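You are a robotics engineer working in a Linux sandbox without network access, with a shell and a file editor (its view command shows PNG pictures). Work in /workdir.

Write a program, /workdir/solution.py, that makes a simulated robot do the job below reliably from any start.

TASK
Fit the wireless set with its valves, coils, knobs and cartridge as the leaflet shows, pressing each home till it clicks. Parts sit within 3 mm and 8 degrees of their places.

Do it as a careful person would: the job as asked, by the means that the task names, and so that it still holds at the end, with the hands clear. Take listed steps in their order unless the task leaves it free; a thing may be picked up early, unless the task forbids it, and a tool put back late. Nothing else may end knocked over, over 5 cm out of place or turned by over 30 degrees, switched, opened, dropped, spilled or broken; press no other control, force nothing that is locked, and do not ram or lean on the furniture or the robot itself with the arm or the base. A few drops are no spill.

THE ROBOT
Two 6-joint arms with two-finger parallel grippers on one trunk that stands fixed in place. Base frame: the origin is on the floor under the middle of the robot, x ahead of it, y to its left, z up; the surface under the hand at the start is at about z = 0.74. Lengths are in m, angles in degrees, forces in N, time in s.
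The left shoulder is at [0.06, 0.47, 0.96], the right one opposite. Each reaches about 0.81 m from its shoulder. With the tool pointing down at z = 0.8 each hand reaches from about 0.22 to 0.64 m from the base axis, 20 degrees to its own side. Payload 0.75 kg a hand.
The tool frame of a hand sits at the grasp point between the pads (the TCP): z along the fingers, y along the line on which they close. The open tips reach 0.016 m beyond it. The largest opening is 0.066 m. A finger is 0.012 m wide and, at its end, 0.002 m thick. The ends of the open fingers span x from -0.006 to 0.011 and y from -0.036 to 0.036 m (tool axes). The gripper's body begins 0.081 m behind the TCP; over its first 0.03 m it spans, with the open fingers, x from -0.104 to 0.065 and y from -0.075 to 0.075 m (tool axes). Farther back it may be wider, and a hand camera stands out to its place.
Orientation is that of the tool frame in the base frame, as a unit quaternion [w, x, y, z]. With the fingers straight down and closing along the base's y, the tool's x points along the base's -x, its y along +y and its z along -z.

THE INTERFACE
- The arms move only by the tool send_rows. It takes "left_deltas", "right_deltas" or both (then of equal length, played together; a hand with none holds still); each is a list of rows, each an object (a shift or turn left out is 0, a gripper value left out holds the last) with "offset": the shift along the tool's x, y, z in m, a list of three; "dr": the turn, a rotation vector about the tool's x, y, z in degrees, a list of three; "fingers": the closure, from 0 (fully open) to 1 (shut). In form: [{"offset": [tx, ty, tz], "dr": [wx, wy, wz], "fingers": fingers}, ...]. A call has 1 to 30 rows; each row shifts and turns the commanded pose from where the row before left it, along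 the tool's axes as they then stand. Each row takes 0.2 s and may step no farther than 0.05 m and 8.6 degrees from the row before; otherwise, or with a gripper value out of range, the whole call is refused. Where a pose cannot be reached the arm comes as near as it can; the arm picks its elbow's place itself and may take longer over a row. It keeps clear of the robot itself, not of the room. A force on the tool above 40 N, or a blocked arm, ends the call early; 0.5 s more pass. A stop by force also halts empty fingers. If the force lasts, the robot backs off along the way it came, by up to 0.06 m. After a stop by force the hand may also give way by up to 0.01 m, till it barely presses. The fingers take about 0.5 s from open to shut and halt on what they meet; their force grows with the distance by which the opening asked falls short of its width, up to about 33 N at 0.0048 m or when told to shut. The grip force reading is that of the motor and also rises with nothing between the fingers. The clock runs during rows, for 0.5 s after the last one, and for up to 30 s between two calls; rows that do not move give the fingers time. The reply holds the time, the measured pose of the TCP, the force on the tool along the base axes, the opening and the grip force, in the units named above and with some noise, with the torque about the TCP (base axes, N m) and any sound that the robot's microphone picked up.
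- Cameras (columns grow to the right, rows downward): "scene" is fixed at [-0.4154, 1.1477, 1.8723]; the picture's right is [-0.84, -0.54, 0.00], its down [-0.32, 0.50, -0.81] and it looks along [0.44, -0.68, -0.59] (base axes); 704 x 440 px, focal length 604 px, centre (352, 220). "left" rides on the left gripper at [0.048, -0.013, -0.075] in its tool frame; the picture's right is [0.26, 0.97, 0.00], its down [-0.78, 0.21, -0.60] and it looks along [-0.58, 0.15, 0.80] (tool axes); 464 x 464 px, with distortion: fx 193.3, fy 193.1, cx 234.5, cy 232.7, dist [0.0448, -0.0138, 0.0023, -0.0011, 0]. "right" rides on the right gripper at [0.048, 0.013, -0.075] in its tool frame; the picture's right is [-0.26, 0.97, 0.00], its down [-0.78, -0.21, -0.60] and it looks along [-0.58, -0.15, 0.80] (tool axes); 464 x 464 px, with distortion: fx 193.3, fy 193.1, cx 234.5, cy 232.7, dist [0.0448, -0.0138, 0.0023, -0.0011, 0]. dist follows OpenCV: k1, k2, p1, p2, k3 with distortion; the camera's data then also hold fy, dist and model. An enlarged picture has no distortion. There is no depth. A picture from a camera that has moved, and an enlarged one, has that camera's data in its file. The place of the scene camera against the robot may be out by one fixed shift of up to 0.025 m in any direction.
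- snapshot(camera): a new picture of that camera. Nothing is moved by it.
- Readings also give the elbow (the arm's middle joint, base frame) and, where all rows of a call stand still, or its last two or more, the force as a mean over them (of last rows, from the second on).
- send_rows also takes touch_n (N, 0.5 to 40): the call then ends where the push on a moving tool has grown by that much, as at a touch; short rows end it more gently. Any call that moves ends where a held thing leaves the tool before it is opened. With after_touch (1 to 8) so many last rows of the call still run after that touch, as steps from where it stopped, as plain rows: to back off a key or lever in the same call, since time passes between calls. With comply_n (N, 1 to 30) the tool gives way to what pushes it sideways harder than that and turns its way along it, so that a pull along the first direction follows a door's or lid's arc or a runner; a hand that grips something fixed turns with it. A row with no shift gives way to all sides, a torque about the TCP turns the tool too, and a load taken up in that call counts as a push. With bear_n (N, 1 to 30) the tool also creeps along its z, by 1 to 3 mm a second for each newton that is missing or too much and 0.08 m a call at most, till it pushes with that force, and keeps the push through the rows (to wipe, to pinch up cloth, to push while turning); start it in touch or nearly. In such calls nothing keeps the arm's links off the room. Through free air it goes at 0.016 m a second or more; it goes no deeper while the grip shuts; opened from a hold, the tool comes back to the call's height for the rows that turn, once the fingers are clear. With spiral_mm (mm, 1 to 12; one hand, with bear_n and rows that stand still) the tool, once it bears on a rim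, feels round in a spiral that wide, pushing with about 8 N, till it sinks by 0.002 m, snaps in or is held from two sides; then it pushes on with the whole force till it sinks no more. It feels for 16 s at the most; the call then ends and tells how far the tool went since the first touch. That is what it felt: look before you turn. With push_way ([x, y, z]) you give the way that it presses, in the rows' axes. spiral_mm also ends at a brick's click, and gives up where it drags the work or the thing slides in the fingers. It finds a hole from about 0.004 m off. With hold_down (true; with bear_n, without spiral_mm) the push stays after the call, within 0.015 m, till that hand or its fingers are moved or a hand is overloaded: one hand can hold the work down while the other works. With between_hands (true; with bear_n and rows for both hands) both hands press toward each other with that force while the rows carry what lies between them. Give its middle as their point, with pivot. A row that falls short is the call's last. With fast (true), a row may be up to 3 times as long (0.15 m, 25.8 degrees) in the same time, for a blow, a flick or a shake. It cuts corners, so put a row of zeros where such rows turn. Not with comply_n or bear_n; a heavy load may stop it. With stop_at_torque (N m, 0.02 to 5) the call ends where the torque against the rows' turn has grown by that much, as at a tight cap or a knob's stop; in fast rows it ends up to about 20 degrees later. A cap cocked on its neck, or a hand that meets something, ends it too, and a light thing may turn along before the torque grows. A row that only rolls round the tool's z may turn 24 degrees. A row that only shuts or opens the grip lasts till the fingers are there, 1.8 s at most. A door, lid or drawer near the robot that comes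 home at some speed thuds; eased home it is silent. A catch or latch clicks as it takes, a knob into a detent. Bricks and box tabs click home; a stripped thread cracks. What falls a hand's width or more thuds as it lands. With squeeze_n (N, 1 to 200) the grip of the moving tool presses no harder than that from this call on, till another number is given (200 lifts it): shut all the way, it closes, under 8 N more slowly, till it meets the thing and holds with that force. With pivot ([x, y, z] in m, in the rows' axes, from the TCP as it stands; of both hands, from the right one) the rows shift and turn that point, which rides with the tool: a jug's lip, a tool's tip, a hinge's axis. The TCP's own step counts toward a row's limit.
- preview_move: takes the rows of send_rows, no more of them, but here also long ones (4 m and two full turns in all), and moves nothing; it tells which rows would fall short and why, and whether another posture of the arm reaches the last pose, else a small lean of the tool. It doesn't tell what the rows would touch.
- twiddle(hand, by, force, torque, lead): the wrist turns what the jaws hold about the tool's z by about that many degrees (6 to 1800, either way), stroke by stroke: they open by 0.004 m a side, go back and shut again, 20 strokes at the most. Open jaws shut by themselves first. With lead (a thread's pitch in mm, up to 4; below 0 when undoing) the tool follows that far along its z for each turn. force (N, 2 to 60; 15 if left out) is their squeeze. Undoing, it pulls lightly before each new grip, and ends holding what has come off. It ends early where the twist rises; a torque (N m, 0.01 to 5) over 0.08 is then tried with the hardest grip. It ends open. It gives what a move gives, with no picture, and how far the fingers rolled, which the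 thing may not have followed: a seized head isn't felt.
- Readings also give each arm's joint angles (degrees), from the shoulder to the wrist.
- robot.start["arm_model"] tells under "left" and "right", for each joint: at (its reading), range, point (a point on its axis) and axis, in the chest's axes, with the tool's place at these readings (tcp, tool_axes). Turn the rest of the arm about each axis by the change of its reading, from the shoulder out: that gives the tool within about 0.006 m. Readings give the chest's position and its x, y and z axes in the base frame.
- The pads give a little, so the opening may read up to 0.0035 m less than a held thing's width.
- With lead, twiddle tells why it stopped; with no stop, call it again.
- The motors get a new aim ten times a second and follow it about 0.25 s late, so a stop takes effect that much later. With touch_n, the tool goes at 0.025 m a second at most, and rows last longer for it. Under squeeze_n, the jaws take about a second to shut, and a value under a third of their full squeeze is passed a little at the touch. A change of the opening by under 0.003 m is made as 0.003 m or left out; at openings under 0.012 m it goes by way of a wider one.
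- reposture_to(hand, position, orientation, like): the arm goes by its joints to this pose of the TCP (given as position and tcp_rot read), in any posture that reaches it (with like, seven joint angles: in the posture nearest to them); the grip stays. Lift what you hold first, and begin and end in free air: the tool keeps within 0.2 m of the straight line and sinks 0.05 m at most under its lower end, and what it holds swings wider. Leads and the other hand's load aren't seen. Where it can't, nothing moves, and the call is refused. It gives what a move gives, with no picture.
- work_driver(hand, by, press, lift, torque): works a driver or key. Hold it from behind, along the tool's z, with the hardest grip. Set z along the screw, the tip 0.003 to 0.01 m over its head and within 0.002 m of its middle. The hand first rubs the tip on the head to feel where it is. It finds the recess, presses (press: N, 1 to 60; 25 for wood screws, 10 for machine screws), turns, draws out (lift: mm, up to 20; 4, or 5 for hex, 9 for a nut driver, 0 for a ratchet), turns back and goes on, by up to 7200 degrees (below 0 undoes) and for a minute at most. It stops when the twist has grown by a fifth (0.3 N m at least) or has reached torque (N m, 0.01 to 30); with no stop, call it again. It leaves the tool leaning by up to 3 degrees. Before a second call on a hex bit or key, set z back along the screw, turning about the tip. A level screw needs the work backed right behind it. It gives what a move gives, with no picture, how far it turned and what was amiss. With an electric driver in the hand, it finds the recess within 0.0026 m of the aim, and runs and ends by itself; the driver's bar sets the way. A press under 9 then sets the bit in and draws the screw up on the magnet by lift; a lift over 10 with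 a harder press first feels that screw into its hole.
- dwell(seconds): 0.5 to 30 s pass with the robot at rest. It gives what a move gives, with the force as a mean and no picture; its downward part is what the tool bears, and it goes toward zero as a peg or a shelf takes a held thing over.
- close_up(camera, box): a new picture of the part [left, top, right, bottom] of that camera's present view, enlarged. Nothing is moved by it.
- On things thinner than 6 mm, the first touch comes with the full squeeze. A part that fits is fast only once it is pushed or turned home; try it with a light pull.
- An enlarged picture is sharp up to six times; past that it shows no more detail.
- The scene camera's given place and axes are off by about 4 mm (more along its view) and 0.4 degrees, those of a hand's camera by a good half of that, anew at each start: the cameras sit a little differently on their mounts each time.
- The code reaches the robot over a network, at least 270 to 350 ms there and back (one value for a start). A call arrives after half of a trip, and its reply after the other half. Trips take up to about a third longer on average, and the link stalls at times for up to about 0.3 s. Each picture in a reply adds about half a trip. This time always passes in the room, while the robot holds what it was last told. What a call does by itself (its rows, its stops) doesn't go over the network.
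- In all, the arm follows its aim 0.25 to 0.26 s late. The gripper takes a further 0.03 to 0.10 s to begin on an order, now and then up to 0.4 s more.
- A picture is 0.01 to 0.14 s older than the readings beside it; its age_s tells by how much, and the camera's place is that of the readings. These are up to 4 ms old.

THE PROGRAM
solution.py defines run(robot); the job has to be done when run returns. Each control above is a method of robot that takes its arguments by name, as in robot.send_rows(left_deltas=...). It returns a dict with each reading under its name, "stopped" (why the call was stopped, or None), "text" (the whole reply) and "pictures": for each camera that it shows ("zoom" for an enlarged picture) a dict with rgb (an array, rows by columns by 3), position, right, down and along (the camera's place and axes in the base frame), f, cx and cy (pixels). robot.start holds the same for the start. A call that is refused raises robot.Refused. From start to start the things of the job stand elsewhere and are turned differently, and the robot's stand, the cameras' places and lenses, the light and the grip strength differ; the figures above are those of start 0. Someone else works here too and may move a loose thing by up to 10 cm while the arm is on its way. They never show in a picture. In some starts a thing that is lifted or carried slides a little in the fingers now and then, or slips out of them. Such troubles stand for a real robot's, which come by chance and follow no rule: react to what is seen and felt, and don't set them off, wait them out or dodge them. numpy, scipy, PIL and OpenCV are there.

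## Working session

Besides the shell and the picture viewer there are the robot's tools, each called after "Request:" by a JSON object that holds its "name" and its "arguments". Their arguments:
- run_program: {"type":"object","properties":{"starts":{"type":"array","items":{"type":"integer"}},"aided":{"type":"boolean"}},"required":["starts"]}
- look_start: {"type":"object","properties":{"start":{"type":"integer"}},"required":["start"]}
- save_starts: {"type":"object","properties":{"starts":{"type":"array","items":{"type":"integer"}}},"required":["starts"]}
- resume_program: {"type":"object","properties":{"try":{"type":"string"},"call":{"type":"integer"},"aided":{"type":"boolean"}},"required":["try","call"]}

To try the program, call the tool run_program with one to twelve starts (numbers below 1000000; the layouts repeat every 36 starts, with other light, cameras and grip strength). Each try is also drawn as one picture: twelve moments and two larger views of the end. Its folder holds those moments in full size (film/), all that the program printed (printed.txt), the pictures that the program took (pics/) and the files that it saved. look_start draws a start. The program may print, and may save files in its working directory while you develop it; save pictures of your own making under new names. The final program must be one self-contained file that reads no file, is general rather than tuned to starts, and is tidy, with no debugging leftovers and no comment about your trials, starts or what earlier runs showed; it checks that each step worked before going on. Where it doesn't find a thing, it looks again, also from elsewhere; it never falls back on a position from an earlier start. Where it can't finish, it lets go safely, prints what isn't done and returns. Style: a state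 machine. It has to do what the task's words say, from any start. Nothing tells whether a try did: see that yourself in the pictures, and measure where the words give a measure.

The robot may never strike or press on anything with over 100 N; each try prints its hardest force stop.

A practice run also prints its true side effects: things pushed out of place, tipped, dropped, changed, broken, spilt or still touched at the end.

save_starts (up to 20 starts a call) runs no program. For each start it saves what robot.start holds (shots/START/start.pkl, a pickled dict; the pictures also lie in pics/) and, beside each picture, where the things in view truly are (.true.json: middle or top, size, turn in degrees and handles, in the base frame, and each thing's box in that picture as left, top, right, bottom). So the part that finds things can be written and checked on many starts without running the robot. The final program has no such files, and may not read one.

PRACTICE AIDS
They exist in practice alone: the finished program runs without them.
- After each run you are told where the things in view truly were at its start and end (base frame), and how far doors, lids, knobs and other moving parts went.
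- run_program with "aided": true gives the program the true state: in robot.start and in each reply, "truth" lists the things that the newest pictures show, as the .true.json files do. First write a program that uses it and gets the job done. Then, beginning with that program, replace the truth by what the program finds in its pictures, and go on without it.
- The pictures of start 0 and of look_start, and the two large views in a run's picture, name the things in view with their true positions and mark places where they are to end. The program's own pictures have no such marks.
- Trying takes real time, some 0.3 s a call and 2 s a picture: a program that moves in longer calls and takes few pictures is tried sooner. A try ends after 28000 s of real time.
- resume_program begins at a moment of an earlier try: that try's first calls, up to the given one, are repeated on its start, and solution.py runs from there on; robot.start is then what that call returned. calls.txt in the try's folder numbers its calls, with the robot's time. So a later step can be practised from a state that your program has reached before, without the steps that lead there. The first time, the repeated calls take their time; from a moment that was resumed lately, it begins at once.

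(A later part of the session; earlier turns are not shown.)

```bash
cd /workdir && ls -la . src && wc -l src/*
```

```text
.:
total 80312
drwxr-xr-x  8 agent agent     4096 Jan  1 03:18 .
drwxr-xr-x 22 root  root      4096 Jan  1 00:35 ..
-rw-r--r--  1 agent agent     2104 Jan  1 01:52 armcal.py
-rw-r--r--  1 agent agent     1863 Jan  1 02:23 ba.py
-rwxr-xr-x  1 agent agent      192 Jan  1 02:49 build.sh
-rw-r--r--  1 agent agent 82090308 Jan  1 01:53 cal3.pkl
-rw-r--r--  1 agent agent     2380 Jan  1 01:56 clipcal.py
-rw-r--r--  1 agent agent     2278 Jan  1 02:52 devlib.py
-rw-r--r--  1 agent agent     2164 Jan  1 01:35 lay.py
-rw-r--r--  1 agent agent      657 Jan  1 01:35 mont.py
-rw-r--r--  1 agent agent      541 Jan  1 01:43 ortho.py
-rw-r--r--  1 agent agent     2770 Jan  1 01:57 partcal.py
drwxr-xr-x  2 agent agent     4096 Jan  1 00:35 pics
-rw-r--r--  1 agent agent     2346 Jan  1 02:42 plantest.py
drwxr-xr-x 29 agent agent     4096 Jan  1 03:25 runs
-rw-r--r--  1 agent agent     1992 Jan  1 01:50 setcal.py
-rw-r--r--  1 agent agent     1376 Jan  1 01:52 setcal2.py
drwxr-xr-x 38 agent agent     4096 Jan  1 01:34 shots
-rw-r--r--  1 agent agent    42809 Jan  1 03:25 solution.py
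drwxr-xr-x  2 agent agent     4096 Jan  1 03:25 src
drwxr-xr-x  3 agent agent     4096 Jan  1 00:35 start0
-rw-r--r--  1 agent agent     2486 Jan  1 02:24 surv.py
-rw-r--r--  1 agent agent     1042 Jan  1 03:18 sysid.py
-rw-r--r--  1 agent agent     1074 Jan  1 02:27 t.py
drwxr-xr-x  2 agent agent     4096 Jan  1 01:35 v

src:
total 152
drwxr-xr-x 2 agent agent  4096 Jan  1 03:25 .
drwxr-xr-x 8 agent agent  4096 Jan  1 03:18 ..
-rw-r--r-- 1 agent agent  4030 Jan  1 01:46 a_geom.py
-rw-r--r-- 1 agent agent 15327 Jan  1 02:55 b_shapes.py
-rw-r--r-- 1 agent agent 12709 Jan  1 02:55 c_models.py
-rw-r--r-- 1 agent agent  9365 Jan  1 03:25 d_arm.py
-rw-r--r-- 1 agent agent  3034 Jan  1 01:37 dev0.py
-rw-r--r-- 1 agent agent  1163 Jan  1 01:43 dev1.py
-rw-r--r-- 1 agent agent   711 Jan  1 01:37 e1.py
-rw-r--r-- 1 agent agent  1907 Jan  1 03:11 e10.py
-rw-r--r-- 1 agent agent   522 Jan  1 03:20 e11.py
-rw-r--r-- 1 agent agent  1378 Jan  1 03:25 e12.py
-rw-r--r-- 1 agent agent  1967 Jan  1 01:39 e2.py
-rw-r--r-- 1 agent agent   461 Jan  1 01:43 e3.py
-rw-r--r-- 1 agent agent  1502 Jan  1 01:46 e4.py
-rw-r--r-- 1 agent agent  1003 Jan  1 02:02 e5.py
-rw-r--r-- 1 agent agent  1729 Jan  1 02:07 e6.py
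-rw-r--r-- 1 agent agent   461 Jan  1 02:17 e7.py
-rw-r--r-- 1 agent agent   822 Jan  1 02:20 e8.py
-rw-r--r-- 1 agent agent   964 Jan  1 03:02 e9.py
-rw-r--r-- 1 agent agent  3121 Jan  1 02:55 e_find.py
-rw-r--r-- 1 agent agent  8130 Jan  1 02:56 e_scene.py
-rw-r--r-- 1 agent agent  9678 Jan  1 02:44 f_plan.py
-rw-r--r-- 1 agent agent  5922 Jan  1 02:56 g_job.py
-rw-r--r-- 1 agent agent  1593 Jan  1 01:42 kin.py
-rw-r--r-- 1 agent agent  2506 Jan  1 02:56 zdev.py
  126 src/a_geom.py
  278 src/b_shapes.py
  233 src/c_models.py
  189 src/d_arm.py
   54 src/dev0.py
   20 src/dev1.py
   17 src/e1.py
   30 src/e10.py
   10 src/e11.py
   21 src/e12.py
   37 src/e2.py
   10 src/e3.py
   27 src/e4.py
   16 src/e5.py
   28 src/e6.py
   11 src/e7.py
   14 src/e8.py
   18 src/e9.py
   56 src/e_find.py
  153 src/e_scene.py
  163 src/f_plan.py
  121 src/g_job.py
   27 src/kin.py
   47 src/zdev.py
 1706 total
```

```bash
cd /workdir && cat src/a_geom.py src/b_shapes.py
```

```text
import cv2
import numpy as np
from scipy import ndimage
from scipy.optimize import least_squares
from scipy.spatial import ConvexHull
from scipy.spatial.transform import Rotation

MM = 0.001
DEG = np.pi / 180
TABLE_Z = 0.74
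UP = np.array([0.0, 0.0, 1.0])


# ---------------------------------------------------------------- poses

def rot(axis, angle):
    """Turn(s) about the x, y or z axis (0, 1, 2)."""
    angle = np.asarray(angle, float)
    i, j = (axis + 1) % 3, (axis + 2) % 3
    R = np.zeros(angle.shape + (3, 3))
    R[..., axis, axis] = 1
    R[..., i, i] = R[..., j, j] = np.cos(angle)
    R[..., j, i] = np.sin(angle)
    R[..., i, j] = -np.sin(angle)
    return R


def pose(R=np.eye(3), p=(0, 0, 0)):
    R, p = np.asarray(R, float), np.asarray(p, float)
    T = np.zeros(np.broadcast_shapes(R.shape[:-2], p.shape[:-1]) + (4, 4))
    T[..., :3, :3], T[..., :3, 3], T[..., 3, 3] = R, p, 1
    return T


def shift(x=0.0, y=0.0, z=0.0):
    return pose(p=(x, y, z))


def moved(T, by):
    """The pose shifted along the axes it is given in."""
    return pose(T[..., :3, :3], T[..., :3, 3] + by)


def inverse(T):
    R = np.swapaxes(T[..., :3, :3], -1, -2)
    return pose(R, -(R @ T[..., :3, 3:])[..., 0])


def apply(T, points):
    return np.asarray(points, float) @ np.swapaxes(T[..., :3, :3], -1, -2) + (
        T[..., None, :3, 3] if np.ndim(points) > 1 else T[..., :3, 3])


def from_step(step):
    """Pose from six numbers: a shift and a rotation vector."""
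    return pose(Rotation.from_rotvec(step[..., 3:]).as_matrix(), step[..., :3])


def to_step(T):
    return np.concatenate([T[..., :3, 3], Rotation.from_matrix(T[..., :3, :3]).as_rotvec()], -1)


def between(A, B, parts):
    """Poses on the straight way from A to B, at the given fractions."""
    return A @ from_step(np.outer(parts, to_step(inverse(A) @ B)))


def norm(v):
    return np.linalg.norm(v, axis=-1)


def unit(v):
    return v / np.maximum(norm(v), 1e-12)[..., None]


def heading(v):
    return np.arctan2(v[..., 1], v[..., 0])


def wrap(angle, period=2 * np.pi):
    return (angle + period / 2) % period - period / 2


# ---------------------------------------------------------------- kinematics

UPPER_ARM = np.array([0.05955, 0.0, 0.3])
FOREARM, HAND = 0.3, 0.1997
LINK_TO_TOOL = np.array([[0.0, 0, 1], [0, 1, 0], [-1, 0, 0]])
Q_LOW = np.array([-150, -95, 24, -168, 12, -168]) * DEG
Q_HIGH = np.array([150, 67, 170, 168, 118, 168]) * DEG


def links(shoulder, q):
    """Tool pose, elbow, wrist and the six joint axes for joint angles q."""
    R, axes = np.eye(3), []
    for n, (axis, zero) in enumerate(zip((2, 1, 1, 0, 1, 0), (0, 0, -np.pi / 2, 0, 0, 0))):
        R = R @ rot(axis, q[..., n] + zero)
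        axes.append(R[..., axis])
        if n == 1:
            elbow = shoulder + R @ UPPER_ARM
    wrist = elbow + FOREARM * axes[3]
    return pose(R @ LINK_TO_TOOL, wrist + HAND * axes[5]), elbow, wrist, np.stack(axes, -2)


def forward(shoulder, q):
    return links(shoulder, q)[0]


def solve(shoulder, T):
    """Joint angles (elbow up, wrist bent forward) for tool poses; NaN where out of reach."""
    w = T[..., :3, 3] - HAND * T[..., :3, 2] - shoulder
    upper, kink = norm(UPPER_ARM), np.arctan2(UPPER_ARM[0], UPPER_ARM[2])
    with np.errstate(invalid="ignore"):
        bend = np.arccos((norm(w) ** 2 - upper ** 2 - FOREARM ** 2) / (2 * upper * FOREARM))
    q0, q2 = heading(w), bend + kink
    q1 = (np.arctan2(norm(w[..., :2]), w[..., 2]) - kink
          - np.arctan2(FOREARM * np.sin(bend), upper + FOREARM * np.cos(bend)))
    M = np.swapaxes(rot(2, q0) @ rot(1, q1 + q2 - np.pi / 2), -1, -2) @ T[..., :3, :3] @ LINK_TO_TOOL.T
    return np.stack([q0, q1, q2, np.arctan2(M[..., 1, 0], -M[..., 2, 0]),
                     np.arccos(np.clip(M[..., 0, 0], -1, 1)), np.arctan2(M[..., 0, 1], M[..., 0, 2])], -1)


def joint_margin(q):
    """Angle to the nearest joint limit; negative beyond a limit or out of reach."""
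    return np.nan_to_num(np.minimum(q - Q_LOW, Q_HIGH - q).min(-1), nan=-1.0)


# ---------------------------------------------------------------- shapes and their outlines

def tone(rgb):
    """Colours on a log scale, where light and colour cast only add a constant."""
    return np.log(np.asarray(rgb, np.float32) + 12)


WOOD, PINE, PANEL = tone((170, 122, 72)), tone((225, 185, 115)), tone((78, 76, 70))
IVORY, HOLE, BLACK = tone((220, 214, 192)), tone((30, 27, 22)), tone((50, 48, 45))
RED, GREEN, YELLOW = tone((180, 55, 55)), tone((66, 120, 66)), tone((190, 140, 38))
BRASS, STEEL = tone((200, 158, 45)), tone((135, 130, 120))
BROWN, GLASS = tone((92, 52, 38)), tone((112, 102, 86))


def hue(tones):
    """Red against green, green against blue, and brightness."""
    return tones @ np.array([[1, -1, 0], [0, 1, -1], [1 / 3] * 3], np.float32).T


CLASSES = {"wood": (WOOD, 0.07, 0.12, 0.3), "pine": (PINE, 0.05, 0.1, 0.2), "red": (RED, 0.25, 0.15, 0.5),
           "green": (GREEN, 0.2, 0.2, 0.5), "yellow": (YELLOW, 0.12, 0.25, 0.5), "brown": (BROWN, 0.15, 0.12, 0.35),
           "grey": (PANEL, 0.09, 0.12, 0.45), "white": (IVORY, 0.09, 0.12, 0.3)}


def box(x, y, z):
    return np.array([(a, b, c) for a in x for b in y for c in z], float)


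def lathe(profile, at=(0, 0), sides=24, axis=2):
    """Points of a turned solid; the profile lists (radius, height)."""
    a = (np.arange(sides) + 0.5) * 2 * np.pi / sides
    points = np.concatenate([np.stack([at[0] + r * np.cos(a), at[1] + r * np.sin(a), 0 * a + h], 1)
                             for r, h in profile])
    return np.roll(points, axis + 1, 1)


def decal(outline, z):
    return np.array([(x, y, z + dz) for x, y in outline for dz in (0.0, 0.03)])


def dot(at, radius, z):
    return lathe([(radius, z), (radius, z + 0.03)], at, 16)


class Shape:
    """A rigid thing made of convex solids, each given as (points in mm, colour, weight of its outline)."""

    def __init__(self, solids):
        planes, rows = [], []
        for index, (points, _, weight) in enumerate(solids):
            points = np.asarray(points, float) * MM
            hull = ConvexHull(points)
            planes.append(np.unique(hull.equations.round(7), axis=0))
            pitch = np.clip(norm(np.ptp(points, axis=0)) / 30, 0.6 * MM, 4 * MM)
            for face, corners in enumerate(hull.simplices if weight else []):
                for k, other in enumerate(hull.neighbors[face]):
                    n1, n2 = hull.equations[face, :3], hull.equations[other, :3]
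                    a, b = points[np.delete(corners, k)]
                    length = norm(b - a)
                    if other > face and n1 @ n2 < 0.9999 and length > 0.1 * MM:
                        count = int(np.ceil(length / pitch))
                        rows += [np.r_[a + (b - a) * (i + 0.5) / count, (b - a) / count, n1, n2, index, weight]
                                 for i in range(count)]
        self.planes = np.concatenate(planes).astype(np.float32)
        self.first_plane = np.cumsum([0] + [len(p) for p in planes[:-1]])
        self.colours = np.array([colour for _, colour, _ in solids])
        self.corners = np.concatenate([points for points, _, _ in solids]) * MM
        rows = np.array(rows).reshape(-1, 14)
        self.points, self.spans, self.face_a, self.face_b = np.split(rows[:, :12], 4, 1)
        self.owner, self.weights = rows[:, 12].astype(int), rows[:, 13]

    def outline(self, eye):
        """Which edge samples lie on the silhouette of their solid."""
        sight = eye - self.points
        return np.flatnonzero(np.sum(sight * self.face_a, 1) * np.sum(sight * self.face_b, 1) < 0)

    def first_hit(self, eye, targets):
        """For rays from eye: the fraction of the way to each target where they meet a solid, and its colour."""
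        outside = (self.planes[:, :3] @ eye + self.planes[:, 3]).astype(np.float32)
        slope = (targets - eye).astype(np.float32) @ self.planes[:, :3].T
        slope[np.abs(slope) < 1e-9] = 1e-9
        t = -outside / slope
        enter = np.maximum.reduceat(np.where(slope < 0, t, 0), self.first_plane, 1)
        leave = np.minimum.reduceat(np.where(slope > 0, t, np.inf), self.first_plane, 1)
        enter[enter >= leave] = np.inf
        return enter.min(1), self.colours[enter.argmin(1)]


class View:
    """A picture without distortion and the pose T of its camera (x right, y down, z ahead)."""

    def __init__(self, picture):
        self.rgb = np.asarray(picture["rgb"])
        self.f, self.centre = picture["f"], np.array([picture["cx"], picture["cy"]]) - 0.5
        axes = np.array([picture["right"], picture["down"], picture["along"]]).T
        self.T = pose(Rotation.from_matrix(axes).as_matrix(), picture["position"])
        self.size = np.array(self.rgb.shape[1::-1])
        self.layers = {}

    def tones(self, blur):
        if blur not in self.layers:
            self.layers[blur] = tone(cv2.GaussianBlur(self.rgb.astype(np.float32), (0, 0), blur))
        return self.layers[blur]

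    def likeness(self, names):
        """For each pixel, how surely it has one of these colours; the table top sets the white balance."""
        if "classes" not in self.layers:
            hues = hue(self.tones(0.7))
            cast = hues[::4, ::4].reshape(-1, 3) - hue(WOOD)
            wooden = np.all(np.abs(cast) < (0.15, 0.2, 0.6), 1)
            hues = hues - (np.median(cast[wooden], 0) if wooden.mean() > 0.05 else 0)
            odds = {name: np.exp(-0.5 * np.sum(((hues - hue(colour)) / np.float32(spread)) ** 2, -1))
                    for name, (colour, *spread) in CLASSES.items()}
            total = sum(odds.values()) + 0.003
            self.layers["classes"] = {name: layer / total for name, layer in odds.items()}
        return sum(self.layers["classes"][name] for name in names.split())

    def covered(self, others):
        """The pixels that these shapes take up."""
        grid = np.stack(np.meshgrid(*(np.arange(1.5, n, 4) for n in self.size)), -1)
        far = self.T[:3, 3] + self.rays(grid.reshape(-1, 2))
        hit = np.zeros(len(far), bool)
        for shape, T in others:
            hit |= shape.first_hit(apply(inverse(T), self.T[:3, 3]), apply(inverse(T), far))[0] < np.inf
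        return cv2.resize(ndimage.binary_dilation(hit.reshape(grid.shape[:2])).astype(np.uint8), tuple(self.size)) > 0

    def read_off(self, layer, points):
        """The layer's values where these points are seen; NaN outside the picture."""
        seen = apply(inverse(self.T), points.reshape(-1, 3))
        pixels = np.rint(self.pixels(seen))
        inside = self.holds(pixels) & (seen[:, 2] > 0.02)
        column, row = (pixels * inside[:, None]).astype(int).T
        return np.where(inside, layer[row, column], np.nan).reshape(points.shape[:-1])

    def pixels(self, points):
        """Pixels of points in the camera's frame."""
        return self.centre + self.f * points[..., :2] / np.maximum(points[..., 2:], 1e-3)

    def project(self, points):
        return self.pixels(apply(inverse(self.T), points))

    def rays(self, pixels):
        flat = (np.asarray(pixels, float) - self.centre) / self.f
        return np.concatenate([flat, np.ones(flat.shape[:-1] + (1,))], -1) @ self.T[:3, :3].T

    def holds(self, pixels, border=0):
        return np.all((pixels >= border) & (pixels <= self.size - 1 - border), -1)

    def sample(self, pixels, blur):
        grid = pixels.reshape(len(pixels), -1, 2).astype(np.float32)
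        values = cv2.remap(self.tones(blur), grid, None, cv2.INTER_LINEAR, borderMode=cv2.BORDER_REPLICATE)
        return values.reshape(pixels.shape[:-1] + (3,))


class Edges:
    """The outline of a shape as a view should show it, with the contrast expected across each sample."""

    def __init__(self, view, shape, T, others=(), spacing=2.5):
        to_camera = inverse(view.T) @ T
        eye = inverse(to_camera)[:3, 3]
        keep = shape.outline(eye)
        seen = apply(to_camera, shape.points[keep])
        keep = keep[(seen[:, 2] > 0.02) & view.holds(view.pixels(seen), 3)]
        points, spans = shape.points[keep], shape.spans[keep]
        length = norm(view.pixels(apply(to_camera, points + spans / 2))
                      - view.pixels(apply(to_camera, points - spans / 2)))
        spaced = np.diff(np.floor(np.cumsum(np.minimum(length / spacing, 1))), prepend=0) > 0
        keep, points, spans = keep[spaced], points[spaced], spans[spaced]
        out = unit(np.cross(points - eye, spans))
        out *= np.sign(np.sum(out * (shape.face_a[keep] + shape.face_b[keep]), 1))[:, None]
        beside = apply(T, points + out * (1.5 * norm(points - eye) / view.f)[:, None])
        depth, behind = np.full(len(keep), np.inf), np.tile(WOOD, (len(keep), 1))
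        for other, where in [(shape, T), *others] if len(keep) else []:
            back = inverse(where)
            hit, colour = other.first_hit(apply(back, view.T[:3, 3]), apply(back, beside))
            behind[hit < depth], depth = colour[hit < depth], np.minimum(hit, depth)
        contrast = shape.colours[shape.owner[keep]] - behind
        light = contrast.mean(1, keepdims=True)
        probe = contrast - light + 0.12 * light
        strength = np.sum(probe * contrast, 1)
        good = (depth > 1 - 8 / view.f) & (strength > 0.03)
        self.view, self.points, self.owner = view, points[good], shape.owner[keep][good]
        self.probe = (probe / np.maximum(strength, 0.03)[:, None])[good].astype(np.float32)
        self.weights = (shape.weights[keep] * np.clip(length[spaced] / spacing, 1, 3))[good]
        self.pixels_per_metre = view.f / np.median(norm(self.points - eye)) if good.any() else 0.0
        here = self.pixels(T)
        self.along = unit(view.pixels(apply(to_camera, self.points + 0.1 * spans[good])) - here)
        self.normals = self.along[:, ::-1] * (1, -1)
        outward = view.pixels(apply(to_camera, self.points + 1e-4 * out[good])) - here
        self.normals *= np.sign(np.sum(self.normals * outward, 1))[:, None]

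    def thin_out(self, count):
        every = 1 + len(self.points) // count
        for name in ("points", "owner", "probe", "weights", "along", "normals"):
            setattr(self, name, getattr(self, name)[::every])

    def pixels(self, T):
        return self.view.pixels(apply(inverse(self.view.T) @ T, self.points))

    def agreement(self, pixels, blur):
        """How much of the expected contrast is there (0 to 1), for sets of pixels of the samples."""
        reach = 1.5 * blur * self.normals
        step = self.view.sample(pixels - reach, blur) - self.view.sample(pixels + reach, blur)
        return np.clip(np.sum(step * self.probe, -1) / 0.6, -0.3, 1)

    def search(self, T, reach):
        """The best edge within reach (pixels) across each sample, and how sure it is."""
        blur = 0.7 if reach < 7 else 1.4
        offsets = np.arange(-reach - 2 * blur, reach + 2.1 * blur, blur)
        start = self.pixels(T)
        grid = start[:, None] + offsets[None, :, None] * self.normals[:, None]
        colours = sum(self.view.sample(grid + side * self.along[:, None], blur) for side in (-1.2, 0, 1.2)) / 3
        level = np.einsum("nkc,nc->nk", colours, self.probe)
        fall = (level[:, :-2] - level[:, 2:]) * 1.6
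        peak = (fall[:, 1:-1] >= fall[:, :-2]) & (fall[:, 1:-1] >= fall[:, 2:])
        merit = np.minimum(fall[:, 1:-1], 1) * peak * np.exp(-0.5 * (offsets[2:-2] / (0.8 * reach)) ** 2)
        best, rows = merit.argmax(1) + 1, np.arange(len(start))
        a, b, c = fall[rows, best - 1], fall[rows, best], fall[rows, best + 1]
        offset = offsets[best + 1] + blur * np.clip(0.5 * (a - c) / np.minimum(a - 2 * b + c, -1e-6), -1, 1)
        sure = np.clip((b - 0.12) / 0.3, 0, 1) * peak[rows, best - 1]
        return start + offset[:, None] * self.normals, sure


class Fit:
    """A shape's pose, fitted to its outline in views.

    spread is the doubt of the guess along and about the axes of frame, the shape's own by default.
    """

    def __init__(self, views, shape, guess, spread, others=(), reach=4 * MM, frame=None, start=None):
        frame = guess if frame is None else frame
        local, prior = inverse(frame) @ guess, np.diag(1 / np.asarray(spread, float) ** 2)
        self.T = guess if start is None else start
        self.count, self.support, self.edges, self.stiffness = 0, 0.0, [], prior
        state = to_step(inverse(frame) @ self.T @ inverse(local))
        for narrowing in (1, 0.6, 0.3, 0.15, 0):
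            self.edges = [e for e in (Edges(v, shape, self.T, others) for v in views) if len(e.points) > 3]
            if not self.edges:
                return
            reaches = [max(2.5, narrowing * reach * e.pixels_per_metre) for e in self.edges]
            found = [e.search(self.T, r) for e, r in zip(self.edges, reaches)]
            sure, weights = np.concatenate([s for _, s in found]), np.concatenate([e.weights for e in self.edges])
            scale = np.concatenate([np.full(len(e.points), r) for e, r in zip(self.edges, reaches)])
            for tight in (0.6, 0.35, 0.2, 0.2):
                trials = frame @ from_step(state + np.vstack([np.zeros(6), 1e-5 * np.eye(6)])) @ local
                misses = np.concatenate([np.sum((e.pixels(trials) - at) * e.normals, -1)
                                         for e, (at, _) in zip(self.edges, found)], 1)
                miss, slope = misses[0], (misses[1:] - misses[0]) / 1e-5
                width = np.maximum(0.7, tight * scale)
                trust = sure * weights / (1 + (miss / width) ** 2) ** 2 / (3 * width) ** 2
                self.stiffness = (slope * trust) @ slope.T + prior
                state = state - np.linalg.solve(self.stiffness, (slope * trust) @ miss + prior @ state)
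            self.T = frame @ from_step(state) @ local
        self.met = (sure > 0.3) & (np.abs(miss) < 1.5)
        self.owner = np.concatenate([e.owner for e in self.edges])
        self.count, self.support = int(self.met.sum()), float(np.average(self.met, weights=weights))

    def support_of(self, solids):
        """The share of these solids' outline that was found, and how many samples of it were in view."""
        chosen = np.isin(self.owner, solids) if self.edges else np.zeros(0, bool)
        return (float(self.met[chosen].mean()) if chosen.any() else 0.0), int(chosen.sum())


def seek(view, shape, guess, spread, others, frame):
    """The pose near the guess at which the outline agrees best, by a random search that narrows step by step."""
    random, local, best = np.random.default_rng(0), inverse(frame) @ guess, np.zeros((1, 6))
    edges, score = Edges(view, shape, guess, others, spacing=3), np.zeros(1)
    edges.thin_out(160)
    if len(edges.points) < 8:
        return guess, 0.0
    for scale, count in ((1, 2000), (0.5, 1000), (0.3, 700), (0.17, 500), (0.1, 500)):
        trials = best[random.integers(len(best), size=count)] + random.normal(size=(count, 6)) * spread * scale
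        pixels = edges.pixels(frame @ from_step(trials) @ local)
        blur = float(np.clip(np.round(0.25 * scale * max(spread[:3]) * edges.pixels_per_metre), 1, 8))
        score = np.average(edges.agreement(pixels, blur), 1, edges.weights) - 0.004 * norm(trials / spread) ** 2
        best = trials[np.argsort(-score)[:int(25 * scale) + 2]]
    return frame @ from_step(best[0]) @ local, float(score.max())
```

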